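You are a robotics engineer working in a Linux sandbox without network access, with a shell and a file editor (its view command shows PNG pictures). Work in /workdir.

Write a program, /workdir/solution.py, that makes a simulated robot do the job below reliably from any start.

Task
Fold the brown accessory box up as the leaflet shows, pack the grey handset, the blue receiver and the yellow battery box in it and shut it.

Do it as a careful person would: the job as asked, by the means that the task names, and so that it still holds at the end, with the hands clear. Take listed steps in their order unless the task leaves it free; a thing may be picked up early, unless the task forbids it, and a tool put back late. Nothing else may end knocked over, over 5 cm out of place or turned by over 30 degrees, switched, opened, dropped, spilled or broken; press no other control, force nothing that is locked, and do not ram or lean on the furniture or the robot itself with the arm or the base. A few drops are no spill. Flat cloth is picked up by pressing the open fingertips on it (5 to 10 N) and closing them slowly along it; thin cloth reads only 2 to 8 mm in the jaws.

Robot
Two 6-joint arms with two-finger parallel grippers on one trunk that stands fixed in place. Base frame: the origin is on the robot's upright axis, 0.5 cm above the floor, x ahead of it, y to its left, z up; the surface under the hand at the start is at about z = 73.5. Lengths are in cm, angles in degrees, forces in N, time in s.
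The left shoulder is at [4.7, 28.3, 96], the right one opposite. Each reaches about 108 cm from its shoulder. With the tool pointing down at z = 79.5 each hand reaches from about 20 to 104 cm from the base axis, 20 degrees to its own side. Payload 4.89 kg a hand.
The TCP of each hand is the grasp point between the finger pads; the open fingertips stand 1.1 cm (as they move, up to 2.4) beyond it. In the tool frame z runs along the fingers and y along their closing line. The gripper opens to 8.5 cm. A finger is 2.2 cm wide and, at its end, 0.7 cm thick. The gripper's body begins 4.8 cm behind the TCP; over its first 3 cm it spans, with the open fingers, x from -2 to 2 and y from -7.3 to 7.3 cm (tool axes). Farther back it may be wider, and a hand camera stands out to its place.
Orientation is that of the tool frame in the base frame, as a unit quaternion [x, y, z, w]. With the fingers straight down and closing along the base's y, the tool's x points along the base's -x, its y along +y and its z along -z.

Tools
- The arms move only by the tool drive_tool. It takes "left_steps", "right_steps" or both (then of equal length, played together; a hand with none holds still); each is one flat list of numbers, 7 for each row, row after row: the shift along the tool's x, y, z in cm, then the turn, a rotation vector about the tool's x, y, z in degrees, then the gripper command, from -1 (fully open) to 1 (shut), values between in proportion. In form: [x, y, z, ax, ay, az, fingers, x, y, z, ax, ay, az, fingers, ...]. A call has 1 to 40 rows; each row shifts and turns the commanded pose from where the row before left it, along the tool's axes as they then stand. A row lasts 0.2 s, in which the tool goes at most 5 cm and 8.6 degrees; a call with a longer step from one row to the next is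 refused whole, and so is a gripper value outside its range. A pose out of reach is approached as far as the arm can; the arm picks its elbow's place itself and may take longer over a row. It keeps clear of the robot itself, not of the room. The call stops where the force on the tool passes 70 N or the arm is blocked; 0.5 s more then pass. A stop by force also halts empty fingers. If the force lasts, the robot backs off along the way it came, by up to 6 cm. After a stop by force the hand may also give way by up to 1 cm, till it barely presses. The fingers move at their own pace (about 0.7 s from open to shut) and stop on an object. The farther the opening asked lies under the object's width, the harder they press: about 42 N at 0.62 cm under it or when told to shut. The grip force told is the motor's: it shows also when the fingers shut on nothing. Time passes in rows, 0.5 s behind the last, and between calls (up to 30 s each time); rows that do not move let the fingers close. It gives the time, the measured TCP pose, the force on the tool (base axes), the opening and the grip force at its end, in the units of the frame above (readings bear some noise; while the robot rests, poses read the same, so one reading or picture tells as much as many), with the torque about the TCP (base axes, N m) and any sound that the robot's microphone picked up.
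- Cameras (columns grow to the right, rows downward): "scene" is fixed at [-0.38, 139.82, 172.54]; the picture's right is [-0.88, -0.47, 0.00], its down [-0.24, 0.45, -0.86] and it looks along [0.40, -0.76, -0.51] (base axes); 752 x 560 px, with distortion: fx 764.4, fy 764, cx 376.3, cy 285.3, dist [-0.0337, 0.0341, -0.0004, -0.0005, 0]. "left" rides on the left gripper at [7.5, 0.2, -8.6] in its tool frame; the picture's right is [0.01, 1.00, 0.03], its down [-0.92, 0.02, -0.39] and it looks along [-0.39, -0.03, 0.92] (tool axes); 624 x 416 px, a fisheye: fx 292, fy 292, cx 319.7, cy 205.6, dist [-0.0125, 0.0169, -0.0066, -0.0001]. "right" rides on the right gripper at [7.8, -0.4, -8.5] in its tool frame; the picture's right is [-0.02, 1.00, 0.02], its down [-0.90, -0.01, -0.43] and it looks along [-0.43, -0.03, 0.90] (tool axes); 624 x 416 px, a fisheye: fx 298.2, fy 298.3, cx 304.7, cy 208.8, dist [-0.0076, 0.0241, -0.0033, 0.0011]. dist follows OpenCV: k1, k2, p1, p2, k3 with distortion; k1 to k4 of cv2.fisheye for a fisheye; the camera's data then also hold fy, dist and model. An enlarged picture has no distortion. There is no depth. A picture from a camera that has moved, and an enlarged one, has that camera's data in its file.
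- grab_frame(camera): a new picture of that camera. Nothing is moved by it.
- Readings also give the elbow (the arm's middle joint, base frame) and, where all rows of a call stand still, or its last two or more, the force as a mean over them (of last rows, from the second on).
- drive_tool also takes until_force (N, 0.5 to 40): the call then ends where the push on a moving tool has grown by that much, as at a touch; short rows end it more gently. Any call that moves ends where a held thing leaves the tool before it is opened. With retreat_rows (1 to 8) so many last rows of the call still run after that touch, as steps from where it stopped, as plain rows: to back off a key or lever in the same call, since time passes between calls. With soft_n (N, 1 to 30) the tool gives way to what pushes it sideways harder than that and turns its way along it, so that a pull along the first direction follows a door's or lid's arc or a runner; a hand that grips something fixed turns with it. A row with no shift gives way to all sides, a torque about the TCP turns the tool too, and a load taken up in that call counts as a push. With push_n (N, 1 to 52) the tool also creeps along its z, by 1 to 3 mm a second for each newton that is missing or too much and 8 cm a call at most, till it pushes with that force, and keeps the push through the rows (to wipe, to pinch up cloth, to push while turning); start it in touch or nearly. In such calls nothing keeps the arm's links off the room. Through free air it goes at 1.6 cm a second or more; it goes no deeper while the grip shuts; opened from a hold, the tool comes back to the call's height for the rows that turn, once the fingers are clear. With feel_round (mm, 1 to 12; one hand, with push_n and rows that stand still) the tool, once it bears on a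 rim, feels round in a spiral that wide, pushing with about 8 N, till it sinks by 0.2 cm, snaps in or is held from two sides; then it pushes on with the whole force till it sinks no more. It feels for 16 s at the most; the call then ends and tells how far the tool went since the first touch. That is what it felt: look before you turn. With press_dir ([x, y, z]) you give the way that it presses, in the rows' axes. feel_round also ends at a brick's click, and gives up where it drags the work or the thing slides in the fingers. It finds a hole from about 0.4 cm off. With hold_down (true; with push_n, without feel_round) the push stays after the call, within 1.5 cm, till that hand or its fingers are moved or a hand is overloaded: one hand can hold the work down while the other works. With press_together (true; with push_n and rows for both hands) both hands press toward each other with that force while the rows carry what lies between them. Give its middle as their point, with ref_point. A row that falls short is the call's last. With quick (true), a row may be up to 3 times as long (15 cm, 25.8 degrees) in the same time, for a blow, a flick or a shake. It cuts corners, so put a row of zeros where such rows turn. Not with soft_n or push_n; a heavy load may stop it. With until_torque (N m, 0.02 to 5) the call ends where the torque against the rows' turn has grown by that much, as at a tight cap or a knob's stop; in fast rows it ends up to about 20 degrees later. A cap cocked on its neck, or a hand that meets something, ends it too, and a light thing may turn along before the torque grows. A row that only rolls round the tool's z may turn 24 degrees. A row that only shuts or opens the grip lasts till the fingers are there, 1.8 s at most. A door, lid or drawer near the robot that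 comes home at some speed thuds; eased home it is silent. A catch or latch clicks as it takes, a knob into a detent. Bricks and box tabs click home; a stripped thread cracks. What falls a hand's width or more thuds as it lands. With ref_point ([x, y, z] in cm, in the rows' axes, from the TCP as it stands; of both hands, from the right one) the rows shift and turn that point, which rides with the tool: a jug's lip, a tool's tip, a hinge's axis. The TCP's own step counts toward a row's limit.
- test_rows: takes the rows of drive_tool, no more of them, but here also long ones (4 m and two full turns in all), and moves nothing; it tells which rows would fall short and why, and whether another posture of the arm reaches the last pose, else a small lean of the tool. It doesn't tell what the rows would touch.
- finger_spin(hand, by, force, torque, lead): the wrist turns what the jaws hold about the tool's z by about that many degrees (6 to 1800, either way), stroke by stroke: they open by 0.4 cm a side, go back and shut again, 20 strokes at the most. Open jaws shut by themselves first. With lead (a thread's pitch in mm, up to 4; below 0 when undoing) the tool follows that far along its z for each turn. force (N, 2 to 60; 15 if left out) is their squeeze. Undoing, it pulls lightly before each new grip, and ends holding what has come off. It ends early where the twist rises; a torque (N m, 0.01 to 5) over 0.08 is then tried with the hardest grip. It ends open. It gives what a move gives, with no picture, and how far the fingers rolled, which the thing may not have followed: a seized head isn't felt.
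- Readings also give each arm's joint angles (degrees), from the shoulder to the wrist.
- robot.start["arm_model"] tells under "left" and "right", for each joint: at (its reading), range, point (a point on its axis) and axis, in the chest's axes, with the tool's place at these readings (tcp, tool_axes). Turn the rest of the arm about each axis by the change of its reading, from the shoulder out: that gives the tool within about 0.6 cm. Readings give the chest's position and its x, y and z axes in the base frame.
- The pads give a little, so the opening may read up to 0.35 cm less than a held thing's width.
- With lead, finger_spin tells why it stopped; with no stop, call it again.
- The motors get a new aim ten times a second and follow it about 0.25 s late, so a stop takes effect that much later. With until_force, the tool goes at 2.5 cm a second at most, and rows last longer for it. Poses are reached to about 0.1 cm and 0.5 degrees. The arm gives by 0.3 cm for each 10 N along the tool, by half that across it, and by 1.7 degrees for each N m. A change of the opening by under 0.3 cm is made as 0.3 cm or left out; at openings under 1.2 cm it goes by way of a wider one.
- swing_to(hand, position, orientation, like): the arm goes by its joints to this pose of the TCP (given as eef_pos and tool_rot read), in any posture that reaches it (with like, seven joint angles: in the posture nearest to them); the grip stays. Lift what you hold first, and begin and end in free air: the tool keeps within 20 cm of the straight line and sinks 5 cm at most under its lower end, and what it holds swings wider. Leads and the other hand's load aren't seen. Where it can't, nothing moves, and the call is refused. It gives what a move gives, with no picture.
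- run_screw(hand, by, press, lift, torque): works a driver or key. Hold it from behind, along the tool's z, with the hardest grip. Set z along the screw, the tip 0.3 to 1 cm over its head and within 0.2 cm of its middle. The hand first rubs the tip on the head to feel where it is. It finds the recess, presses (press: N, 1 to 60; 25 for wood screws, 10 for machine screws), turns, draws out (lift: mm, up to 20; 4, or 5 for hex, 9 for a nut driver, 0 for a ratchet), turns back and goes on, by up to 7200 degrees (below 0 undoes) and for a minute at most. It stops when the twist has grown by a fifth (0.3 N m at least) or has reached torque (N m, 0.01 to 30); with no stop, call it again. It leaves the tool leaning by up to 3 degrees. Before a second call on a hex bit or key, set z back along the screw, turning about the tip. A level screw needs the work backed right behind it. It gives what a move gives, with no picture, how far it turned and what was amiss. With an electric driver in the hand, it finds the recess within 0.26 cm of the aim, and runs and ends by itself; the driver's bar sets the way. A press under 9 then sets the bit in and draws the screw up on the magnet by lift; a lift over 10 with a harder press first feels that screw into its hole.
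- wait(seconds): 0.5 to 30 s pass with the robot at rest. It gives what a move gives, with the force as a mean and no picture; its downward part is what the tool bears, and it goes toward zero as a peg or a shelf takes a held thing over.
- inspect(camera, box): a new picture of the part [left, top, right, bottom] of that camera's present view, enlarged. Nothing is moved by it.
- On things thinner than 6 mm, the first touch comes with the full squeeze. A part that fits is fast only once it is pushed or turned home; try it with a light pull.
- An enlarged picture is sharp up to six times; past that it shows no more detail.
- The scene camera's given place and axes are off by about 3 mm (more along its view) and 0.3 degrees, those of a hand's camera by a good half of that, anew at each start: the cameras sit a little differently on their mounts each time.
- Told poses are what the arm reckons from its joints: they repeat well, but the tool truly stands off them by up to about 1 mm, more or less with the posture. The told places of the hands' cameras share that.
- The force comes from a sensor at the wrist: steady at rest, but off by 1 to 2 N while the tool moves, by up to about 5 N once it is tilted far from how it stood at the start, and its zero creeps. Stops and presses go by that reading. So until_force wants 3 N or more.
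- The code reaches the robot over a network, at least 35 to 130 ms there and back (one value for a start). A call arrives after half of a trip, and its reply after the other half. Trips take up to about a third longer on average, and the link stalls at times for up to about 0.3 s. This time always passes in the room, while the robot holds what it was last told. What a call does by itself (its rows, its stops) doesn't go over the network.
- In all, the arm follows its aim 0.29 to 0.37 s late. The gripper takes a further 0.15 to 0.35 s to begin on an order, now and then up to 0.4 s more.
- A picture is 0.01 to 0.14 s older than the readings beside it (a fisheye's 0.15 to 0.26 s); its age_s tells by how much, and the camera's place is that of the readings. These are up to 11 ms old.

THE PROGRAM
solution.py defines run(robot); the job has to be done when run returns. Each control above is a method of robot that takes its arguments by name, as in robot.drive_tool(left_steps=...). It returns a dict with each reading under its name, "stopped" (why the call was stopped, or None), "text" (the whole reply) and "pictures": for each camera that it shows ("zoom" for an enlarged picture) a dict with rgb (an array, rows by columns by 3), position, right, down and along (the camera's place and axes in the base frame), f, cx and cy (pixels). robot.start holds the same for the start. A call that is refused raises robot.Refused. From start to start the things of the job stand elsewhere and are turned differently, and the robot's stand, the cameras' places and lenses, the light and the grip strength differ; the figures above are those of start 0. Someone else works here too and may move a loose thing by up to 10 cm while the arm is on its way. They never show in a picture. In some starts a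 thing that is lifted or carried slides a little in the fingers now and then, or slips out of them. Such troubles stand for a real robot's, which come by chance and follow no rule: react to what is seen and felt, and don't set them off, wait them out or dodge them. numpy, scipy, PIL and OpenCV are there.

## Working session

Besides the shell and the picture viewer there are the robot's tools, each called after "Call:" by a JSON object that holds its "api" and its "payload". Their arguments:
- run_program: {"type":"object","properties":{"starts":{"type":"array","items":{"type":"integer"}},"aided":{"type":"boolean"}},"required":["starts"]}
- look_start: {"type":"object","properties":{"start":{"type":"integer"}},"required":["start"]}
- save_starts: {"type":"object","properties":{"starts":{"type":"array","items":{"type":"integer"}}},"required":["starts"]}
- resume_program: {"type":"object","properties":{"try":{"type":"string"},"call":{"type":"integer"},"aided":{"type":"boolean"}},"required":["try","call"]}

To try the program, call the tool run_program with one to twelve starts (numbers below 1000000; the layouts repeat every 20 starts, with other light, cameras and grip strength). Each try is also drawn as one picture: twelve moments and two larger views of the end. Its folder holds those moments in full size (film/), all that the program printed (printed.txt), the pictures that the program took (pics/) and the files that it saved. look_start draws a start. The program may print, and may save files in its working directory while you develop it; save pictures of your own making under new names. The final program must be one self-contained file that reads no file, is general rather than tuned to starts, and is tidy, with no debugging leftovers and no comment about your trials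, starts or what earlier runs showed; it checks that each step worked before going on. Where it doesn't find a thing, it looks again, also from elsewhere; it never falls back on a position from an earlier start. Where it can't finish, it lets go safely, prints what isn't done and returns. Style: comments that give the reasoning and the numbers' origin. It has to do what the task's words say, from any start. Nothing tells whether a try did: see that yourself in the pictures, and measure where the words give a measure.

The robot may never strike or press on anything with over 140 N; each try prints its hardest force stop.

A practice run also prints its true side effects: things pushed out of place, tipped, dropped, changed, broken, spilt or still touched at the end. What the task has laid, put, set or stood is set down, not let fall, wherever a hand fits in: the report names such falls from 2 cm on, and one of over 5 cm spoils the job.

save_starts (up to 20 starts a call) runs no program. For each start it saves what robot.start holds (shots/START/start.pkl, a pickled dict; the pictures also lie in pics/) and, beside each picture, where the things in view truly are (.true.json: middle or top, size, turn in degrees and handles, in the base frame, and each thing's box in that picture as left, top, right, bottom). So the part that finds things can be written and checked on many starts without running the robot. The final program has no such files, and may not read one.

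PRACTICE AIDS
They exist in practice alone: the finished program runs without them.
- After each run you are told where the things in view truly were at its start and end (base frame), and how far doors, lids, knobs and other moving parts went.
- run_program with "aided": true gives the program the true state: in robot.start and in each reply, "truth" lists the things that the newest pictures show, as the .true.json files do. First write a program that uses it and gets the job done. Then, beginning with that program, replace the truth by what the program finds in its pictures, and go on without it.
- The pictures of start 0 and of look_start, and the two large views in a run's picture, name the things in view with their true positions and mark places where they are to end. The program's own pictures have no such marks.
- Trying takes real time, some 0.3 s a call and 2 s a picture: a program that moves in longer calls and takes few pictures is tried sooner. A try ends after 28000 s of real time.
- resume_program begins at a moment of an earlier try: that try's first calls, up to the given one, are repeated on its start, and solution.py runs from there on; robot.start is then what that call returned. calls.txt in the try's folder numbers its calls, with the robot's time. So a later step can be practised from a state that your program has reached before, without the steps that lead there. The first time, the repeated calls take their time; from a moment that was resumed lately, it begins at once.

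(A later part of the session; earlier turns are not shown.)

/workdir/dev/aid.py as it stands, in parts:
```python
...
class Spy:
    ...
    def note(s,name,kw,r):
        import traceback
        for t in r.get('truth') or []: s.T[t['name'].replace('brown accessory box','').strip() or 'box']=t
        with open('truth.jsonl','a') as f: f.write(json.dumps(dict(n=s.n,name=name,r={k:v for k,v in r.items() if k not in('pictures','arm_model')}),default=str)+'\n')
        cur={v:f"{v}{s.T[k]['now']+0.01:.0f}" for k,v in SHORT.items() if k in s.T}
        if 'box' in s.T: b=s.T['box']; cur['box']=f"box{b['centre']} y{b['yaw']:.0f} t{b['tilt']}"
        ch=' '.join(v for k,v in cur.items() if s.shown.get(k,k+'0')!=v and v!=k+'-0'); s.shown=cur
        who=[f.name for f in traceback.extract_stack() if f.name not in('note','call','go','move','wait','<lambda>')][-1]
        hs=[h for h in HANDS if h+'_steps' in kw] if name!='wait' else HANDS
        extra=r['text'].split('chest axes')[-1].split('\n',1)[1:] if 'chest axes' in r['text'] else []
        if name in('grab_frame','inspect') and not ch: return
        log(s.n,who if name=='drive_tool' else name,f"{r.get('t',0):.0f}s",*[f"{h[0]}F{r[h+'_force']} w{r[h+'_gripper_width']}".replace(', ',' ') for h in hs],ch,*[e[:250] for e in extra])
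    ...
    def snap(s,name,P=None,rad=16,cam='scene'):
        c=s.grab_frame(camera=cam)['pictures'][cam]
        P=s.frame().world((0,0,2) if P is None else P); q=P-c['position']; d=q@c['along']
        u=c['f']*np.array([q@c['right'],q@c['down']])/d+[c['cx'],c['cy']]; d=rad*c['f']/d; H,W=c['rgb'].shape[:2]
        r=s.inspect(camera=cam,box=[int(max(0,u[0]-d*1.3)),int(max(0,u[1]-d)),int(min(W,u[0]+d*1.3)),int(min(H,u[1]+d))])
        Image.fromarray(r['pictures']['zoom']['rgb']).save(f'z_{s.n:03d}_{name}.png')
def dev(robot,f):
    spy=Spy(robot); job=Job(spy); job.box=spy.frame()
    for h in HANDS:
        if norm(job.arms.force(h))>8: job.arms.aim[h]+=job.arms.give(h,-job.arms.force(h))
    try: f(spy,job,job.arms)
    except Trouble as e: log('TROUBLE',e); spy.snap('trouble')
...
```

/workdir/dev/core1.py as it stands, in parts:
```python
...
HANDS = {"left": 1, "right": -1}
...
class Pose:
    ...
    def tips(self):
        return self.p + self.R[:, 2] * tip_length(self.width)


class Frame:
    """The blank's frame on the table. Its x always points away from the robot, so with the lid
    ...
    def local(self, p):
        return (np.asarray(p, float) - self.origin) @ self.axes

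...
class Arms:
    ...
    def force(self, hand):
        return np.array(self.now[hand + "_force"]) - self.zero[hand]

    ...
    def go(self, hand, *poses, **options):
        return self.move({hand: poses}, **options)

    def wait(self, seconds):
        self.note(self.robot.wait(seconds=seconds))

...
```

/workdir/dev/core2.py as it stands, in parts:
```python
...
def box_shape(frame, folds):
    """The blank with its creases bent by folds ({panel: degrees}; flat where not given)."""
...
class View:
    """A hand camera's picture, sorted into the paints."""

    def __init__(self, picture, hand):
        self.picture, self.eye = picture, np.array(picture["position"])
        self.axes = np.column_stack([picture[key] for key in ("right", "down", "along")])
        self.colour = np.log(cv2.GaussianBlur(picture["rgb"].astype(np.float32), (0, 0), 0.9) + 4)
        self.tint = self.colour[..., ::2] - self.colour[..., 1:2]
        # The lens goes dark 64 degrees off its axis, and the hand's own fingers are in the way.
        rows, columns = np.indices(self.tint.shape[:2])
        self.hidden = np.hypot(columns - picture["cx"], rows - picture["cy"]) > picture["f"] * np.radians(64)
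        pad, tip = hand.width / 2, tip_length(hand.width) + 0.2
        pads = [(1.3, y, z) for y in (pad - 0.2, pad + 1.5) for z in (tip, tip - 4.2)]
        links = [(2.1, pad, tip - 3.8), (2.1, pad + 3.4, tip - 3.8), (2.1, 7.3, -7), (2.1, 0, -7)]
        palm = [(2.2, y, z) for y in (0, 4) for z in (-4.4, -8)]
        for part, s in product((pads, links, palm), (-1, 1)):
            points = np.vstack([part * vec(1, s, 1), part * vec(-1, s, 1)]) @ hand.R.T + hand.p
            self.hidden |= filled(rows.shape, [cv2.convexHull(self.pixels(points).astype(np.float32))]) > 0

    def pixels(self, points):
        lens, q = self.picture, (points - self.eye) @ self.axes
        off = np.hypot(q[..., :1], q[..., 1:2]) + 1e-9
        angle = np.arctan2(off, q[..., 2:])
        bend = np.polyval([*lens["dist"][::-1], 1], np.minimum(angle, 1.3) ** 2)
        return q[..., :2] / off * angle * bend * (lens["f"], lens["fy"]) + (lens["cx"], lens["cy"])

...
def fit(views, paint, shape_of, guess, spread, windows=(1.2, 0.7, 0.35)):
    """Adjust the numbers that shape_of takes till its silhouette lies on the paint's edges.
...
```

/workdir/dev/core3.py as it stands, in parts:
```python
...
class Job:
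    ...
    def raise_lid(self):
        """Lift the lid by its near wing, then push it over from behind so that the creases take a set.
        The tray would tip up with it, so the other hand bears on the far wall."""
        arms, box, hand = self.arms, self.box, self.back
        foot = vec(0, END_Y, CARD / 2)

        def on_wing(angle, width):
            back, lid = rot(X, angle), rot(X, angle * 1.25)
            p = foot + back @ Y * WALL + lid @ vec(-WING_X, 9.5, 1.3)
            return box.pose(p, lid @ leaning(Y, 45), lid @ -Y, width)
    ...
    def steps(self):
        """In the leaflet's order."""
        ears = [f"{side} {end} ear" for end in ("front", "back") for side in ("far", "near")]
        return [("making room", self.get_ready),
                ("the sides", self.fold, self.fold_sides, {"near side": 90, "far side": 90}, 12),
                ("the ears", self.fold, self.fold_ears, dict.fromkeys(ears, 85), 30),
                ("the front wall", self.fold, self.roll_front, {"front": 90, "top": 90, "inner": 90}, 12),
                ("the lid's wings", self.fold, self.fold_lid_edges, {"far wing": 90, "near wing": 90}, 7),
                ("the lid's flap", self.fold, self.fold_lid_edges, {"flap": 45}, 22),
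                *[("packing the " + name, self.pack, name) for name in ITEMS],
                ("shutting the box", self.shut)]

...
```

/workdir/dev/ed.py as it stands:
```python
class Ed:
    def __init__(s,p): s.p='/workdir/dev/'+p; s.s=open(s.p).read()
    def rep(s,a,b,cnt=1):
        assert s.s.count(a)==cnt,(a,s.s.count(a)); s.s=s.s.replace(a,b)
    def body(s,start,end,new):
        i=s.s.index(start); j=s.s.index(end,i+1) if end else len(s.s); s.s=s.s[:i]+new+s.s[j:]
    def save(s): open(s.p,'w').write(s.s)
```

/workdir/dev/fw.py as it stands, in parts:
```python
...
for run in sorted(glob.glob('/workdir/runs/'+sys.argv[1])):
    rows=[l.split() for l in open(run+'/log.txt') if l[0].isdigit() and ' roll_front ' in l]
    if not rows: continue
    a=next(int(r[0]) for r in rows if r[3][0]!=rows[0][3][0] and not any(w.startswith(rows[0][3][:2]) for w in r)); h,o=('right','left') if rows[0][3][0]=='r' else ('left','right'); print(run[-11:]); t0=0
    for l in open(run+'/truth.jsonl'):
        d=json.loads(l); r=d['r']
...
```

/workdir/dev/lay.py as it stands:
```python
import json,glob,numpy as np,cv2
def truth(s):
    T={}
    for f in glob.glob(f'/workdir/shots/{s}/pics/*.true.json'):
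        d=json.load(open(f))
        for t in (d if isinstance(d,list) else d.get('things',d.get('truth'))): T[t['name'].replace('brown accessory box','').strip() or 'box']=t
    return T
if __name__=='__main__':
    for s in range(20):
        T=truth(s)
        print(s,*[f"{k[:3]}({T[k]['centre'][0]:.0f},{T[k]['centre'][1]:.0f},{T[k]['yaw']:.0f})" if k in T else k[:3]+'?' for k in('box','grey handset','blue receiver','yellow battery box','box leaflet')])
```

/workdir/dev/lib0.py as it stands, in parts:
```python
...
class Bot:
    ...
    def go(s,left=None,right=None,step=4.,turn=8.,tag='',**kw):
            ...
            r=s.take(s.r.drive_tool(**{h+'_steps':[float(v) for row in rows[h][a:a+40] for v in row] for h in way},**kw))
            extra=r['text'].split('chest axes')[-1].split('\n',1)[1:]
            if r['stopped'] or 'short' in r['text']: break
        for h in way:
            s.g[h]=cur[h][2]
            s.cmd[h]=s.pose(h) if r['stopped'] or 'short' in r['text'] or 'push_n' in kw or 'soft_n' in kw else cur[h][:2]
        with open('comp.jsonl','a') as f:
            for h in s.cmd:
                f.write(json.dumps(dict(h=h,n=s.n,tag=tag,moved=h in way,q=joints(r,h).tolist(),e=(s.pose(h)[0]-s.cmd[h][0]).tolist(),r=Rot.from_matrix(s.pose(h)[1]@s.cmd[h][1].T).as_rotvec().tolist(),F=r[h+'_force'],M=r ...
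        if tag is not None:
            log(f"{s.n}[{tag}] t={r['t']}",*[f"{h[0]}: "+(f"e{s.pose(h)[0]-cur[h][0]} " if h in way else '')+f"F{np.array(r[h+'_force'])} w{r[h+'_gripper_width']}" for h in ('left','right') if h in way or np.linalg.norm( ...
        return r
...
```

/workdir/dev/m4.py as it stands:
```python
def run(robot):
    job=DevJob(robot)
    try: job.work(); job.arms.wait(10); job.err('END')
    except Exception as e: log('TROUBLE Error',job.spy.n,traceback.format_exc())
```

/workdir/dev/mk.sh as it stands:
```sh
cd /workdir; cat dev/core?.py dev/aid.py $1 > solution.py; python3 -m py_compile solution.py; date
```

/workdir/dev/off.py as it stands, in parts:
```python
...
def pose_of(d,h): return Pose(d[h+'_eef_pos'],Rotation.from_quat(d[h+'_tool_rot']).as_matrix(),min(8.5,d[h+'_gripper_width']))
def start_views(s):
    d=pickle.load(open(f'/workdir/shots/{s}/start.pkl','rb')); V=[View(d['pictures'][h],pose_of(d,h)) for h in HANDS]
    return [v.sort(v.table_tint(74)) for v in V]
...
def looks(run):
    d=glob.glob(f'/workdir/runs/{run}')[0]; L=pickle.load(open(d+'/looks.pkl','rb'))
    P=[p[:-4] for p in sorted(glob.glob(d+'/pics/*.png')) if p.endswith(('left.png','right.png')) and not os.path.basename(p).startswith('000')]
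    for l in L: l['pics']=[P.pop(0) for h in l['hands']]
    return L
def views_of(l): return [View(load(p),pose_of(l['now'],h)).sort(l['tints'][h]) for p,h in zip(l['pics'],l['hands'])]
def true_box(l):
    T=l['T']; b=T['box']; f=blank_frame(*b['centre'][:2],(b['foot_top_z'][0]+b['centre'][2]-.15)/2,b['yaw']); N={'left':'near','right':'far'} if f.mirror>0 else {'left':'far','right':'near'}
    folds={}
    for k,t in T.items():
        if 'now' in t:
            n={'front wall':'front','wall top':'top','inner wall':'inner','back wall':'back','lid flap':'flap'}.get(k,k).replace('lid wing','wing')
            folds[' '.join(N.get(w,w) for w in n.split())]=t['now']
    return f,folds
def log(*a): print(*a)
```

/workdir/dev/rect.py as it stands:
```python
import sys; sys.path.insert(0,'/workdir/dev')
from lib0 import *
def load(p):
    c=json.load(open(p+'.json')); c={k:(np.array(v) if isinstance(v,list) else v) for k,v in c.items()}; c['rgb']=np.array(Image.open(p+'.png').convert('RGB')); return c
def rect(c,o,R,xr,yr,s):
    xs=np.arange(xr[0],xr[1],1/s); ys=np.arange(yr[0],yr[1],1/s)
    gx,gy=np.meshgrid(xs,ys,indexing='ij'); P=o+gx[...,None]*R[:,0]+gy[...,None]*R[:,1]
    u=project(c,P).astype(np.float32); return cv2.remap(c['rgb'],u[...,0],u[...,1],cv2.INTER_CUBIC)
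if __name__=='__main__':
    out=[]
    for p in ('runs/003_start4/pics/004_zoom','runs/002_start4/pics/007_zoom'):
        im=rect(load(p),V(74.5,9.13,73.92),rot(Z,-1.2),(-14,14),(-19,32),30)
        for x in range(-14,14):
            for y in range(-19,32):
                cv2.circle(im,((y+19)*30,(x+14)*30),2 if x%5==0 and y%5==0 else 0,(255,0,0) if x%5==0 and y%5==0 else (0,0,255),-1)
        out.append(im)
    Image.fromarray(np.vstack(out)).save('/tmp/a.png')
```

```bash
cd /workdir && python3 - <<'E'
import sys; sys.path.insert(0,'dev')
from ed import Ed
e=Ed('core2.py')
e.rep('''    def __init__(self, picture, hand):
        self.picture, self.eye = picture, np.array(picture["position"])
        self.axes = np.column_stack([picture[key] for key in ("right", "down", "along")])
''','''    def __init__(self, picture, hand, mount):
        self.picture = picture
        self.remount(mount)
''')
e.rep('''    def pixels(self, points):
''','''    def remount(self, mount):
        """Correct the camera's told place by a shift and a turn along its own axes."""
        told = np.column_stack([self.picture[key] for key in ("right", "down", "along")])
        self.eye = self.picture["position"] + told @ mount[:3]
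        self.axes = told @ Rotation.from_rotvec(mount[3:], degrees=True).as_matrix()

    def pixels(self, points):
''')
e.save()
e=Ed('off.py')
e.rep("View(d['pictures'][h],pose_of(d,h))","View(d['pictures'][h],pose_of(d,h),np.zeros(6))")
e.rep("def views_of(l): return [View(load(p),pose_of(l['now'],h))","def views_of(l,M=None): return [View(load(p),pose_of(l['now'],h),(M or l.get('mounts',{})).get(h,np.zeros(6)))")
e.save()
E
cat > dev/t9.py <<'E'
from off import *
def exact(l):
    f,F=true_box(l); T=l['T']; P=[];Q=[]
    for k,v in {'left side':(-8.65,0),'right side':(8.65,0),'front wall':(0,-8.15),'back wall':(0,8.15)}.items():
        if k in T: P.append(v); Q.append(T[k]['pivot'][:2])
    return f,F
for run in sys.argv[1:]:
    L=looks(run); f,F=true_box(L[2]); V=sum([views_of(l) for l in L[:3]],[])
    def shape(p):
        for i,v in enumerate(V): v.remount(p[4+6*(i%2):][:6])
        return box_shape(Frame(*p[:4]),{})
    zf=L[-1]['z'] if len(L)>9 and run!='033_start11' else f.origin[2]+.08
    res={'raw':(None,zf)}
    for tag,z,sz in(('free',L[2]['z'],1),('felt',zf-.05,.03)):
        t0=time.time(); p,m=fit(V,'card',shape,[*f.origin[:2]+.2,z,f.yaw]+[0]*12,[1,1,sz,3]+[.2,.2,.35,.2,.2,.2]*2); res[tag]=(dict(zip(HANDS,(p[4:10],p[10:]))),p[2])
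        print(run,tag,p[:3]-f.origin,round(m,2),p[4:10],p[10:],round(time.time()-t0,1))
    for tag,(M,z) in res.items():
        E=[];E1=[]
        for l in L[2:]:
            if l['who'] not in('look_at_box','feel_table','fold_sides','fold_ears','roll_front','fold_lid_edges'): continue
            f,F=true_box(l); W=views_of(l,M)
            p,m=fit(W,'card',lambda p:box_shape(Frame(p[0],p[1],z,p[2],f.mirror),F),(*f.origin[:2],f.yaw),(1,1,3)); (E if l['who']=='look_at_box' else E1).append([*(p[:2]-f.origin[:2]),m])
            if len(E)>5: break
        print('    ',tag,np.mean(E,0),np.abs(E).max(0)[:2],'confirm',np.mean(E1,0),np.abs(E1).max(0)[:2])
E
time python3 dev/t9.py 033_start11 033_start8 032_start6 033_start16 033_start17 033_start7 033_start1 033_start14 032_start9
```

```text
033_start11 free [ 0.03 -0.04 -0.18] 0.99 [ 0.15  0.17  0.32 -0.01 -0.01 -0.18] [ 0.31  0.07  0.1   0.11  0.31 -0.04] 0.2
033_start11 felt [ 0.03 -0.04  0.03] 0.99 [ 0.15  0.24  0.14 -0.03 -0.02 -0.18] [ 0.32  0.12 -0.08  0.09  0.33 -0.04] 0.2
     raw [ 0.41 -0.22  0.79] [0.42 0.23] confirm [-0.15  0.31  0.74] [0.16 0.31]
     free [-0.   -0.03  1.  ] [0.01 0.03] confirm [-0.01  0.02  0.99] [0.01 0.02]
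     felt [-0.   -0.03  1.  ] [0.01 0.03] confirm [-0.01  0.02  0.99] [0.02 0.02]
033_start8 free [-0.02 -0.11  0.25] 0.99 [0.03 0.27 0.34 0.04 0.15 0.08] [0.12 0.13 0.2  0.01 0.25 0.08] 0.2
033_start8 felt [-0.03 -0.11  0.06] 0.99 [0.02 0.21 0.51 0.06 0.16 0.09] [0.13 0.05 0.36 0.03 0.23 0.08] 0.2
     raw [ 0.15 -0.07  0.72] [0.25 0.34] confirm [ 0.   -0.14  0.87] [0.13 0.29]
     free [-0.03 -0.07  0.99] [0.09 0.1 ] confirm [-0.01 -0.04  0.99] [0.04 0.09]
     felt [-0.04 -0.07  0.99] [0.09 0.1 ] confirm [-0.01 -0.05  0.99] [0.05 0.08]
032_start6 free [-0.04 -0.22 -0.08] 0.99 [-0.01  0.03  0.11  0.24 -0.05  0.19] [ 0.35  0.18  0.23  0.2  -0.06  0.02] 0.2
032_start6 felt [-0.03 -0.22  0.05] 0.99 [-0.01  0.07  0.    0.23 -0.06  0.19] [ 0.36  0.22  0.12  0.18 -0.06  0.02] 0.2
     raw [ 0.11 -0.28  0.93] [0.22 0.41] confirm [ 0.03 -0.18  0.99] [0.03 0.18]
     free [-0.14 -0.16  0.99] [0.18 0.2 ] confirm [-0.13 -0.07  0.99] [0.13 0.07]
     felt [-0.14 -0.16  0.99] [0.18 0.21] confirm [-0.13 -0.07  0.99] [0.13 0.07]
033_start16 free [-0.07 -0.12  0.26] 0.99 [-0.21  0.11 -0.07  0.2  -0.05  0.2 ] [ 0.14  0.11  0.27  0.04 -0.11  0.01] 0.2
033_start16 felt [-0.07 -0.12  0.  ] 0.99 [-0.23  0.02  0.16  0.23 -0.04  0.2 ] [ 0.16  0.04  0.51  0.07 -0.12  0.  ] 0.2
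     raw [ 0.07 -0.16  0.95] [0.12 0.21] confirm [ 0.04 -0.21  0.91] [0.17 0.34]
     free [-0.09 -0.08  0.99] [0.12 0.11] confirm [-0.07 -0.04  0.99] [0.16 0.09]
     felt [-0.09 -0.08  0.99] [0.12 0.11] confirm [-0.08 -0.04  0.99] [0.15 0.07]
033_start17 free [0.08 0.01 0.04] 0.99 [-0.12 -0.01  0.2   0.22  0.05  0.2 ] [ 0.18  0.04 -0.14  0.08 -0.1  -0.14] 0.2
033_start17 felt [0.08 0.01 0.03] 0.99 [-0.12 -0.01  0.2   0.22  0.05  0.2 ] [ 0.18  0.03 -0.14  0.09 -0.1  -0.14] 0.2
     raw [ 0.15 -0.    0.98] [0.18 0.04] confirm [ 0.16 -0.01  0.98] [0.22 0.11]
     free [ 0.04 -0.03  0.99] [0.07 0.06] confirm [ 0.04 -0.02  0.99] [0.09 0.11]
     felt [ 0.04 -0.03  0.99] [0.07 0.06] confirm [ 0.04 -0.02  0.99] [0.09 0.1 ]
033_start7 free [ 0.06 -0.06 -0.31] 0.99 [ 0.21  0.1   0.08 -0.01  0.1  -0.26] [ 0.07 -0.16 -0.24 -0.09  0.06  0.08] 0.2
033_start7 felt [ 0.06 -0.06  0.02] 0.99 [ 0.22  0.21 -0.21 -0.04  0.08 -0.26] [ 0.03 -0.03 -0.53 -0.12  0.07  0.09] 0.2
     raw [-0.03  0.14  0.83] [0.09 0.19] confirm [0.12 0.06 0.77] [0.2  0.37]
     free [ 0.12 -0.    0.99] [0.16 0.05] confirm [ 0.09 -0.03  0.97] [0.17 0.16]
     felt [ 0.12 -0.01  0.99] [0.16 0.06] confirm [ 0.08 -0.06  0.99] [0.14 0.13]
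033_start1 free [-0.02  0.06 -0.09] 1.0 [ 0.13  0.2  -0.06 -0.09 -0.04  0.11] [-0.05 -0.01  0.27 -0.04 -0.07 -0.06] 0.2
033_start1 felt [-0.02  0.06  0.05] 1.0 [ 0.13  0.25 -0.18 -0.1  -0.05  0.11] [-0.05  0.04  0.14 -0.06 -0.06 -0.06] 0.2
     raw [-0.07  0.05  0.94] [0.1  0.16] confirm [-0.08  0.03  0.96] [0.12 0.16]
     free [0.02 0.04 0.99] [0.07 0.08] confirm [0.04 0.09 0.99] [0.07 0.23]
     felt [0.02 0.04 1.  ] [0.07 0.08] confirm [0.04 0.1  0.99] [0.07 0.23]
033_start14 free [0.01 0.05 0.08] 0.99 [-0.15  0.18  0.08  0.24  0.16  0.16] [0.09 0.18 0.29 0.08 0.11 0.04] 0.2
033_start14 felt [0.01 0.05 0.1 ] 0.99 [-0.15  0.19  0.07  0.25  0.16  0.16] [0.09 0.19 0.27 0.09 0.11 0.04] 0.2
     raw [ 0.03 -0.1   0.97] [0.05 0.22] confirm [ 0.05 -0.02  0.96] [0.1  0.15]
     free [-0.04 -0.    0.99] [0.06 0.04] confirm [ 0.02 -0.01  0.95] [0.09 0.06]
     felt [-0.04 -0.    0.99] [0.06 0.04] confirm [ 0.02 -0.01  0.96] [0.08 0.06]
032_start9 free [0.11 0.03 0.08] 0.99 [-0.12 -0.01  0.11  0.15 -0.08 -0.  ] [ 0.03  0.06 -0.03 -0.25  0.1  -0.04] 0.2
032_start9 felt [0.11 0.03 0.09] 0.99 [-0.12  0.    0.1   0.15 -0.08 -0.  ] [ 0.03  0.07 -0.04 -0.24  0.1  -0.03] 0.2
     raw [ 0.22 -0.11  0.99] [0.27 0.14] confirm [ 0.25 -0.13  0.97] [0.25 0.13]
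     free [0.08 0.01 0.99] [0.12 0.04] confirm [0.14 0.03 0.96] [0.14 0.03]
     felt [0.08 0.01 0.99] [0.12 0.04] confirm [0.14 0.03 0.96] [0.14 0.03]
real	0m45.177s
user	0m44.910s
sys	0m0.228s
```

```bash
cd /workdir && cat > dev/tk.py <<'E'
from off import *
for run in sorted(glob.glob('/workdir/runs/'+sys.argv[1])):
    rows=[int(l.split()[0]) for l in open(run+'/log.txt') if l[0].isdigit() and ' tuck ' in l][:int(sys.argv[2])]
    if not rows: continue
    print(run[-11:]); T={}; z=None
    for l in open(run+'/truth.jsonl'):
        d=json.loads(l); r=d['r']
        for t in r.get('truth') or []: T[t['name'].replace('brown accessory box','').strip() or 'box']=t
        if d['n'] in rows:
            f,F=true_box({'T':T}); fr,bk=['right','left'][::f.mirror]
            cur=[np.array(r[k]) for k in(bk+'_force',bk+'_wrist_torque',fr+'_force')]
            if z is None: z=cur
            Fb,Tb,Ff=[(c-a)@f.axes for c,a in zip(cur,z)]; Tb*=100*f.mirror
            b=pose_of(r,bk); p=f.local(b.p); tips=sorted([f.local(b.tips+s*b.R[:,1]*4.25) for s in(-1,1)],key=lambda q:q[1])
            if F['lid']>62 and rows.index(d['n'])%19<17: print(d['n'],'B%.1f L%.1f F%.0f W%.1f/%.1f S%.1f/%.1f'%tuple(F[k] for k in('back','lid','flap','near wing','far wing','near side','far side')),'Fb',Fb.round(1),'Tx%.0f Ty%.0f'%(Tb[0],Tb[1]),'up',tips[0][1:],'lo',tips[1][1:],'fr',f.local(pose_of(r,fr).tips)[1:],Ff[1:].round(1))
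E
python3 dev/tk.py '033_start14' 38; python3 dev/tk.py '033_start*7' 19
```

```text
033_start14
348 B90.6 L67.7 F47 W90.3/90.2 S89.6/89.5 Fb [-0.1  0.7  0.8] Tx-8 Ty7 up [0.66 7.36] lo [8.33 3.71] fr [-9.27  3.05] [-0.6  0. ]
349 B90.6 L67.8 F47 W90.3/90.2 S89.6/89.4 Fb [ 0.7 -0.3  0.8] Tx-4 Ty13 up [0.65 7.34] lo [8.32 3.69] fr [-12.29   8.01] [0.1 0.3]
350 B87.7 L68.5 F66 W90.3/90.2 S89.6/89.4 Fb [-1.6  3.5  5.9] Tx-36 Ty12 up [0.75 7.63] lo [8.41 3.94] fr [-8.86  7.4 ] [-5.   0.2]
351 B87.7 L68.8 F77 W90.3/90.2 S89.6/89.4 Fb [-1.4  2.8  5.6] Tx-14 Ty15 up [0.74 7.61] lo [8.4  3.93] fr [-8.4   6.85] [-3.4  0.8]
352 B87.6 L68.9 F88 W90.3/90.2 S89.6/89.4 Fb [-1.4  2.8  5.6] Tx-14 Ty13 up [0.74 7.61] lo [8.4  3.93] fr [-7.84  6.48] [-3.6  0.4]
353 B87.5 L68.8 F98 W90.3/90.2 S89.6/89.4 Fb [-1.2  3.   5.9] Tx-20 Ty16 up [0.75 7.62] lo [8.41 3.94] fr [-7.35  6.34] [-3.8  0. ]
354 B88.5 L68.8 F99 W90.3/90.2 S89.6/89.4 Fb [-0.7  3.2  9.5] Tx-47 Ty13 up [0.56 7.47] lo [8.35 4.07] fr [-7.39  6.07] [-4.1  0.6]
355 B88.9 L70.4 F99 W90.3/90.2 S89.6/89.4 Fb [-4.7  3.3 10.5] Tx-59 Ty12 up [0.36 7.2 ] lo [8.3  4.18] fr [-7.49  5.55] [-4.   0.1]
356 B88.0 L73.2 F98 W90.3/90.2 S89.6/89.4 Fb [-1.7  1.8 12. ] Tx-52 Ty14 up [0.21 6.9 ] lo [8.29 4.28] fr [-7.56  5.05] [-2.9  0.4]
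357 B84.6 L76.7 F93 W90.3/90.1 S89.6/89.4 Fb [-0.2  0.7  2.1] Tx-1 Ty15 up [0.12 6.92] lo [8.29 4.59] fr [-7.59  5.06] [-1.4  0.5]
358 B84.6 L77.2 F92 W90.3/90.0 S89.6/89.4 Fb [-4.2 -0.6 21.1] Tx-53 Ty15 up [-0.07  6.76] lo [8.15 4.6 ] fr [-7.65  5.  ] [-7.  -0.2]
359 B90.6 L79.3 F53 W90.3/89.7 S89.6/89.4 Fb [0.8 0.3 6.7] Tx28 Ty9 up [0.11 5.9 ] lo [8.39 3.94] fr [-11.37   5.17] [0.4 0.1]
360 B90.6 L83.1 F53 W90.3/89.7 S89.6/89.4 Fb [ 2.3 -0.1  7.6] Tx38 Ty11 up [-0.08  5.37] lo [8.31 4.03] fr [-11.39   5.16] [0.6 0.3]
384 B90.0 L70.0 F44 W89.8/89.7 S89.6/89.4 Fb [ 0.9  0.3 -0.1] Tx-4 Ty13 up [0.52 7.15] lo [8.23 3.57] fr [-9.3   2.97] [-0.8  0.4]
385 B89.7 L70.4 F44 W89.8/89.7 S89.6/89.4 Fb [ 0.1  0.1 -0.2] Tx-3 Ty11 up [0.51 7.14] lo [8.22 3.56] fr [-12.28   7.96] [ 0.3 -0.1]
386 B86.4 L70.5 F72 W89.8/89.7 S89.6/89.4 Fb [-2.   5.9  7. ] Tx-50 Ty6 up [0.81 7.55] lo [8.47 3.87] fr [-8.82  7.29] [-6.   0.4]
387 B86.7 L70.6 F84 W89.8/89.7 S89.6/89.4 Fb [-1.6  5.   6.6] Tx-29 Ty8 up [0.77 7.52] lo [8.44 3.85] fr [-8.31  6.74] [-3.8  0.3]
388 B86.8 L70.6 F96 W89.8/89.7 S89.6/89.4 Fb [-1.6  4.4  6.3] Tx-24 Ty6 up [0.75 7.51] lo [8.43 3.88] fr [-7.75  6.4 ] [-3.6  0.2]
389 B86.9 L70.6 F106 W89.8/89.7 S89.6/89.4 Fb [-1.3  4.2  6.3] Tx-17 Ty9 up [0.74 7.49] lo [8.43 3.87] fr [-7.21  6.25] [-3.1  0. ]
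390 B88.3 L70.2 F108 W89.8/89.7 S89.6/89.4 Fb [-1.2  3.1 10.1] Tx-51 Ty8 up [0.53 7.34] lo [8.34 3.99] fr [-7.25  6.02] [-2.7  0.2]
391 B87.5 L76.0 F108 W89.8/89.7 S89.6/89.4 Fb [-1.   2.6  6.2] Tx-9 Ty11 up [0.37 6.65] lo [8.38 3.82] fr [-7.39  5.66] [-2.6  0.4]
392 B87.5 L78.9 F106 W89.8/89.7 S89.6/89.4 Fb [-0.5  2.2  4.5] Tx-2 Ty12 up [0.24 6.25] lo [8.39 3.82] fr [-7.52  5.11] [-2.6  0.9]
393 B86.7 L82.1 F106 W89.8/89.7 S89.6/89.4 Fb [-1.5  3.7  5. ] Tx-24 Ty11 up [0.17 5.86] lo [8.42 3.82] fr [-7.58  5.06] [-4.3  0.8]
394 B86.4 L84.5 F90 W89.8/89.7 S89.6/89.4 Fb [-0.5  0.1  2.4] Tx3 Ty9 up [0.22 5.62] lo [8.48 3.64] fr [-11.33   5.2 ] [0.8 0.1]
395 B86.4 L88.6 F89 W89.8/89.7 S89.6/89.4 Fb [-1.7 -0.2  2. ] Tx-1 Ty10 up [0.13 5.06] lo [8.51 3.64] fr [-11.24   5.19] [1.2 0.2]
396 B86.7 L91.0 F88 W89.8/89.7 S89.6/89.4 Fb [-0.8 -1.   1.7] Tx0 Ty6 up [0.11 4.69] lo [8.55 3.69] fr [-11.25   5.19] [1.2 0. ]
033_start17
303 B90.6 L69.3 F51 W90.0/91.6 S89.7/90.2 Fb [1.2 0.8 0. ] Tx-32 Ty12 up [0.52 7.24] lo [8.2  3.61] fr [-9.31  2.97] [-0.2  0.4]
304 B90.6 L69.4 F51 W90.0/91.6 S89.7/90.2 Fb [ 0.   1.2 -0.6] Tx-32 Ty6 up [0.54 7.19] lo [8.23 3.57] fr [-12.27   7.95] [ 0.3 -0.3]
305 B89.7 L70.6 F64 W90.0/91.6 S89.7/90.2 Fb [ 0.4  1.8 -1. ] Tx-33 Ty4 up [0.54 7.19] lo [8.23 3.57] fr [-8.87  7.38] [-1.8  0.8]
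306 B88.9 L71.9 F78 W90.0/91.6 S89.7/90.2 Fb [-0.5  3.3 -1.5] Tx-20 Ty8 up [0.55 7.16] lo [8.26 3.58] fr [-8.44  6.85] [-2.6  1.4]
307 B88.8 L72.1 F92 W90.0/91.6 S89.7/90.2 Fb [-0.7  3.8 -1.2] Tx-19 Ty6 up [0.54 7.16] lo [8.25 3.58] fr [-7.95  6.56] [-2.9  1.5]
308 B88.1 L73.2 F105 W90.0/91.6 S89.7/90.2 Fb [-0.6  4.3 -1.1] Tx-13 Ty8 up [0.58 7.15] lo [8.29 3.57] fr [-7.4   6.35] [-4.4  1.3]
309 B88.3 L73.7 F106 W90.0/91.6 S89.7/90.2 Fb [-1.6  4.6  1. ] Tx-51 Ty2 up [0.45 6.95] lo [8.29 3.66] fr [-7.46  6.18] [-3.7  0.5]
310 B89.3 L75.1 F106 W90.0/91.6 S89.7/90.2 Fb [0.2 4.6 2.3] Tx-56 Ty6 up [0.21 6.61] lo [8.21 3.72] fr [-7.59  5.58] [-4.   0.3]
311 B89.4 L77.5 F106 W90.0/91.6 S89.7/90.2 Fb [0.3 3.9 3.1] Tx-57 Ty1 up [0.08 6.24] lo [8.21 3.74] fr [-7.7   5.07] [-3.   0.1]
312 B89.1 L79.9 F106 W90.0/91.6 S89.7/90.2 Fb [-1.9  5.4  3.3] Tx-74 Ty5 up [0.01 5.97] lo [8.24 3.84] fr [-7.74  5.03] [-3.9  0.3]
313 B89.0 L81.2 F93 W90.0/91.6 S89.7/90.2 Fb [0.7 3.2 0.9] Tx-54 Ty4 up [0.09 5.82] lo [8.33 3.75] fr [-11.45   5.14] [0.2 0.2]
314 B89.3 L86.2 F92 W90.0/91.6 S89.7/90.2 Fb [-0.8  1.7 -0.1] Tx-47 Ty4 up [-0.08  5.07] lo [8.28 3.57] fr [-11.43   5.16] [0.8 0.5]
315 B88.6 L90.0 F89 W90.0/91.6 S89.7/90.2 Fb [ 0.5  1.8 -0.6] Tx-52 Ty5 up [-0.02  4.65] lo [8.41 3.61] fr [-11.33   5.17] [0.4 0.2]
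/033_start7
310 B90.6 L69.8 F48 W89.9/93.3 S89.3/89.0 Fb [-0.7 -0.1  2.7] Tx13 Ty-9 up [0.48 7.19] lo [8.18 3.57] fr [-9.28  2.96] [0.1 0. ]
311 B90.6 L69.6 F48 W89.9/93.3 S89.3/89.0 Fb [-0.5  0.4  1.9] Tx13 Ty-12 up [0.5  7.23] lo [8.17 3.58] fr [-12.3    7.95] [0.3 0. ]
312 B90.1 L70.2 F62 W89.9/93.3 S89.3/89.0 Fb [-0.7  0.9  1.3] Tx16 Ty-11 up [0.5  7.22] lo [8.18 3.59] fr [-8.81  7.43] [-1.7  1.1]
313 B89.5 L71.6 F75 W89.9/93.3 S89.3/89.0 Fb [-1.   2.4  0.7] Tx19 Ty-13 up [0.53 7.19] lo [8.23 3.57] fr [-8.46  6.89] [-2.6  1.5]
314 B88.7 L72.7 F90 W89.9/93.3 S89.3/89.0 Fb [-1.2  3.6  0.7] Tx26 Ty-18 up [0.58 7.19] lo [8.28 3.57] fr [-7.94  6.54] [-4.2  2.2]
315 B88.2 L73.5 F102 W89.9/93.3 S89.3/89.0 Fb [-1.   4.3  0.5] Tx27 Ty-15 up [0.61 7.18] lo [8.31 3.58] fr [-7.48  6.32] [-4.6  2. ]
316 B88.6 L73.8 F105 W89.9/93.3 S89.3/89.0 Fb [-1.5  4.6  4.1] Tx8 Ty-12 up [0.41 6.95] lo [8.24 3.65] fr [-7.48  6.16] [-4.6  0.6]
317 B89.1 L75.5 F105 W89.9/93.3 S89.3/89.0 Fb [-0.9  3.7  3.9] Tx-4 Ty-13 up [0.25 6.63] lo [8.23 3.7 ] fr [-7.61  5.62] [-3.3  0.7]
318 B89.2 L77.8 F104 W89.9/93.3 S89.3/89.0 Fb [-1.7  3.9  5.9] Tx8 Ty-6 up [0.1 6.3] lo [8.22 3.76] fr [-7.72  5.03] [-3.2  1.2]
319 B89.0 L79.9 F106 W89.9/93.3 S89.3/89.0 Fb [-2.6  4.3  7.8] Tx-4 Ty-10 up [0.11 6.01] lo [8.34 3.88] fr [-7.63  4.96] [-4.  1.]
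320 B88.2 L82.5 F92 W89.9/93.3 S89.3/89.0 Fb [-1.2  2.   4.7] Tx14 Ty-12 up [0.14 5.79] lo [8.38 3.72] fr [-11.39   5.1 ] [0.4 0.3]
321 B88.3 L87.9 F91 W89.9/93.3 S89.3/89.0 Fb [-0.5  0.9  3.5] Tx16 Ty-12 up [-0.02  5.06] lo [8.34 3.52] fr [-11.33   5.13] [0.3 0.5]
322 B87.2 L91.3 F88 W89.9/93.3 S89.3/89.0 Fb [-0.1  1.6  4.5] Tx13 Ty-11 up [-0.02  4.69] lo [8.4  3.57] fr [-11.39   5.13] [0.7 0.7]
```

```bash
cd /workdir && cat > dev/m5.py <<'E'
def run(robot):
    def f(spy,job,arms):
        job.z=job.box.origin[2]; bk,fr=job.back,job.front; A=job.box.axes
        def rep(t): arms.wait(.5); log('   ',t,arms.now[bk+'_wrist_torque'],*[spy.T[k]['now'] for k in('back wall','lid','lid flap')])
        spy.snap('a',rad=12); spy.grab_frame(camera='left'); spy.grab_frame(camera='right')
        rep('start')
        arms.go(bk,arms.aim[bk]+A@Y*.4); rep('back+y')
        arms.go(bk,arms.aim[bk]+A@Y*-.4); rep('back')
        arms.go(fr,arms.aim[fr]+A@Z*-.4); rep('front down')
        arms.go(fr,arms.aim[fr]+A@Y*-3); rep('front away')
    dev(robot,f)
E
python3 - <<'E'
import sys; sys.path.insert(0,'dev')
from ed import Ed
e=Ed('aid.py'); e.rep("        if norm(job.arms.force(h))>8:","        if norm(job.arms.force(h))>15:"); e.save()
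E
sh dev/mk.sh dev/m5.py
```

```text
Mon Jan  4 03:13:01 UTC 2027
```

Call:
{"api": "resume_program", "payload": {"try": "033_start14", "call": 354, "aided": true}}

```text
start 14: the program ran to its end; ended at 591 s after 13 calls; force stops 0; side effects: rk box lid is still touched; picture: runs/035_start14/film.png
truly, at the start (base frame, cm): brown accessory box middle [68.6, -1.7, 73.3], turned 134.0 degrees; grey handset middle [58.7, -36.9, 74.1], turned -159.0 degrees; brown accessory box inside top [68.5, -1.8, 73.4], turned 134.0 degrees; blue receiver middle [80.2, -28.6, 74.4], turned -85.0 degrees; yellow battery box middle [62.5, 19.6, 73.9], turned 108.0 degrees; brown accessory box left lid wing middle [60.7, -22.7, 73.3], turned to 0.0 degrees (shut 90.0, open 0.0); brown accessory box lid flap middle [47.5, -21.8, 73.3], turned to 0.0 degrees (shut 90.0, open 0.0); brown accessory box right front ear middle [68.7, 13.2, 73.3], turned to -0.0 degrees (shut 90.0, open 0.0); brown accessory box lid middle [54.2, -15.4, 73.3], turned to 0.0 degrees (shut 90.0, open 0.0); brown accessory box right side middle [61.2, 6.1, 73.3], turned to 0.0 degrees (shut 90.0, open 0.0); brown accessory box left back ear middle [68.6, -16.4, 73.3], turned to 0.0 degrees (shut 90.0, open 0.0); brown accessory box inner wall middle [79.4, 8.7, 73.3], turned to 0.0 degrees (shut 90.0, open 0.0); brown accessory box wall top middle [77.7, 7.1, 73.3], turned to 0.0 degrees (shut 90.0, open 0.0); brown accessory box front wall middle [76.0, 5.4, 73.3], turned to -0.0 degrees (shut 90.0, open 0.0); brown accessory box back wall middle [61.2, -8.7, 73.3], turned to -0.0 degrees (shut 90.0, open 0.0); brown accessory box right back ear middle [53.9, -1.0,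 73.3], turned to 0.0 degrees (shut 90.0, open 0.0)
truly, at the end (base frame, cm): brown accessory box middle [63.4, 7.7, 73.3], turned 179.0 degrees; grey handset middle [62.2, 4.0, 74.4], turned -92.0 degrees; blue receiver middle [61.7, 10.4, 74.7], turned -91.0 degrees; yellow battery box middle [68.8, 9.9, 74.2], turned 179.0 degrees; brown accessory box lid middle [63.4, 6.8, 79.8], turned to 71.2 degrees (shut 90.0, open 0.0); brown accessory box lid flap middle [63.5, 15.3, 81.1], turned to 57.9 degrees (shut 90.0, open 0.0); brown accessory box wall top middle [63.5, 15.5, 77.4], turned to 92.0 degrees (shut 90.0, open 0.0); brown accessory box back wall middle [63.3, -0.5, 75.3], turned to 90.5 degrees (shut 90.0, open 0.0); brown accessory box front wall middle [63.6, 15.9, 75.3], turned to 89.3 degrees (shut 90.0, open 0.0); brown accessory box inner wall middle [63.5, 15.2, 75.3], turned to 87.0 degrees (shut 90.0, open 0.0); brown accessory box left back ear middle [69.6, -0.2, 75.3], turned to 89.9 degrees (shut 90.0, open 0.0); brown accessory box right back ear middle [57.0, 0.0, 75.3], turned to 89.9 degrees (shut 90.0, open 0.0); brown accessory box right front ear middle [57.5, 15.6, 75.3], turned to 89.5 degrees (shut 90.0, open 0.0); brown accessory box left lid wing middle [71.6, 7.4, 78.4], turned to 90.2 degrees (shut 90.0, open 0.0); brown accessory box right lid wing middle [55.2, 7.7, 78.4], turned to 90.3 degrees (shut 90.0, open 0.0); brown accessory box left side middle [72.1, 7.5, 75.3], turned to 89.4 degrees (shut 90.0, open 0.0)
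truly, parts that move: brown accessory box left lid wing turns from 90 (shut) to 0 (open) degrees: 0 at the start, 0 to 154.7 on the way, 90.2 at the end; brown accessory box lid flap turns from 90 (shut) to 0 (open) degrees: 0 at the start, 0 to 101.3 on the way, 57.9 at the end; brown accessory box right front ear turns from 90 (shut) to 0 (open) degrees: -0 at the start, -46.6 to 151.9 on the way, 89.5 at the end; brown accessory box lid turns from 90 (shut) to 0 (open) degrees: 0 at the start, -0.1 to 73.1 on the way, 71.2 at the end; brown accessory box right side turns from 90 (shut) to 0 (open) degrees: 0 at the start, 0 to 151.2 on the way, 89.6 at the end; brown accessory box left back ear turns from 90 (shut) to 0 (open) degrees: 0 at the start, -70.3 to 153.6 on the way, 89.9 at the end; brown accessory box inner wall turns from 90 (shut) to 0 (open) degrees: 0 at the start, 0 to 125.3 on the way, 87 at the end; brown accessory box wall top turns from 90 (shut) to 0 (open) degrees: 0 at the start, 0 to 94 on the way, 92 at the end
```

```bash
cd /workdir; d=$(ls -d runs/*|tail -1); cut -c1-200 $d/log.txt; ls $d $d/pics; cat dev/mont.py
```

```text
0 start 581s LF90 RF90 LB89 RB89 FW89 WT92 IW87 BW89 LID69 LW90 FL99 box[63.4, 7.7, 73.3] y179 t0
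4 grab_frame 0s LS89 RW90
5 wait 582s lF[2.7 7.8 0.9] w0.0 rF[-0.1 -5.9 10.0] w8.64 
    start [0.76, 0.06, 0.08] 88.5 68.8 98.7
6 f 583s rF[-2.2 -4.3 9.6] w8.64 BW85 LID73 FL94
7 wait 584s lF[2.7 7.1 0.9] w0.0 rF[-2.1 -4.5 9.7] w8.64 BW84
    back+y [0.67, 0.03, 0.08] 84.4 73.1 93.9
8 f 586s rF[-0.3 -6.4 10.7] w8.64 BW88 LID70 FL98
9 wait 587s lF[3.0 7.5 0.9] w0.0 rF[-0.4 -6.3 10.8] w8.64 LID69
    back [0.66, 0.07, 0.09] 87.9 69.4 98.1
10 f 588s lF[1.5 6.6 1.0] w0.0 LID70 FL101
11 wait 589s lF[1.8 6.2 1.0] w0.0 rF[0.6 -4.7 9.2] w8.61 
    front down [0.49, 0.08, 0.1] 88.4 70.0 101.0
12 f 590s lF[1.3 2.5 0.5] w0.0 LB90 RB90 BW91 LID71 FL58
13 wait 591s lF[1.2 2.6 0.7] w0.0 rF[0.8 -2.1 0.6] w8.53 
    front away [0.3, 0.12, 0.09] 90.5 71.2 57.9
runs/035_start14:
calls.txt
film
film.png
log.txt
pics
printed.txt
solution.py
truth.jsonl
z_002_a.png

runs/035_start14/pics:
403_scene.json
403_scene.png
404_zoom.json
404_zoom.png
405_left.json
405_left.png
406_right.json
406_right.png
import sys
from PIL import Image, ImageDraw
cols=int(sys.argv[1]); sc=float(sys.argv[2]); fs=sys.argv[3:]
ims=[Image.open(f).convert('RGB') for f in fs]
w=int(max(i.width for i in ims)*sc); h=int(max(i.height for i in ims)*sc)
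W=Image.new('RGB',(w*cols,h*((len(fs)+cols-1)//cols)))
for k,(i,f) in enumerate(zip(ims,fs)):
    i=i.resize((int(i.width*sc),int(i.height*sc)),Image.LANCZOS); ImageDraw.Draw(i).text((3,3),f[-40:],fill=(255,255,0))
    W.paste(i,(k%cols*w,k//cols*h))
W.save('/tmp/a.png')
```

```bash
cd /workdir; wc -l dev/core*.py dev/aid.py dev/m4.py; cat dev/mk.sh
```

```text
  230 dev/core1.py
  285 dev/core2.py
  718 dev/core3.py
   60 dev/aid.py
    4 dev/m4.py
 1297 total
cd /workdir; cat dev/core?.py dev/aid.py $1 > solution.py; python3 -m py_compile solution.py; date
```

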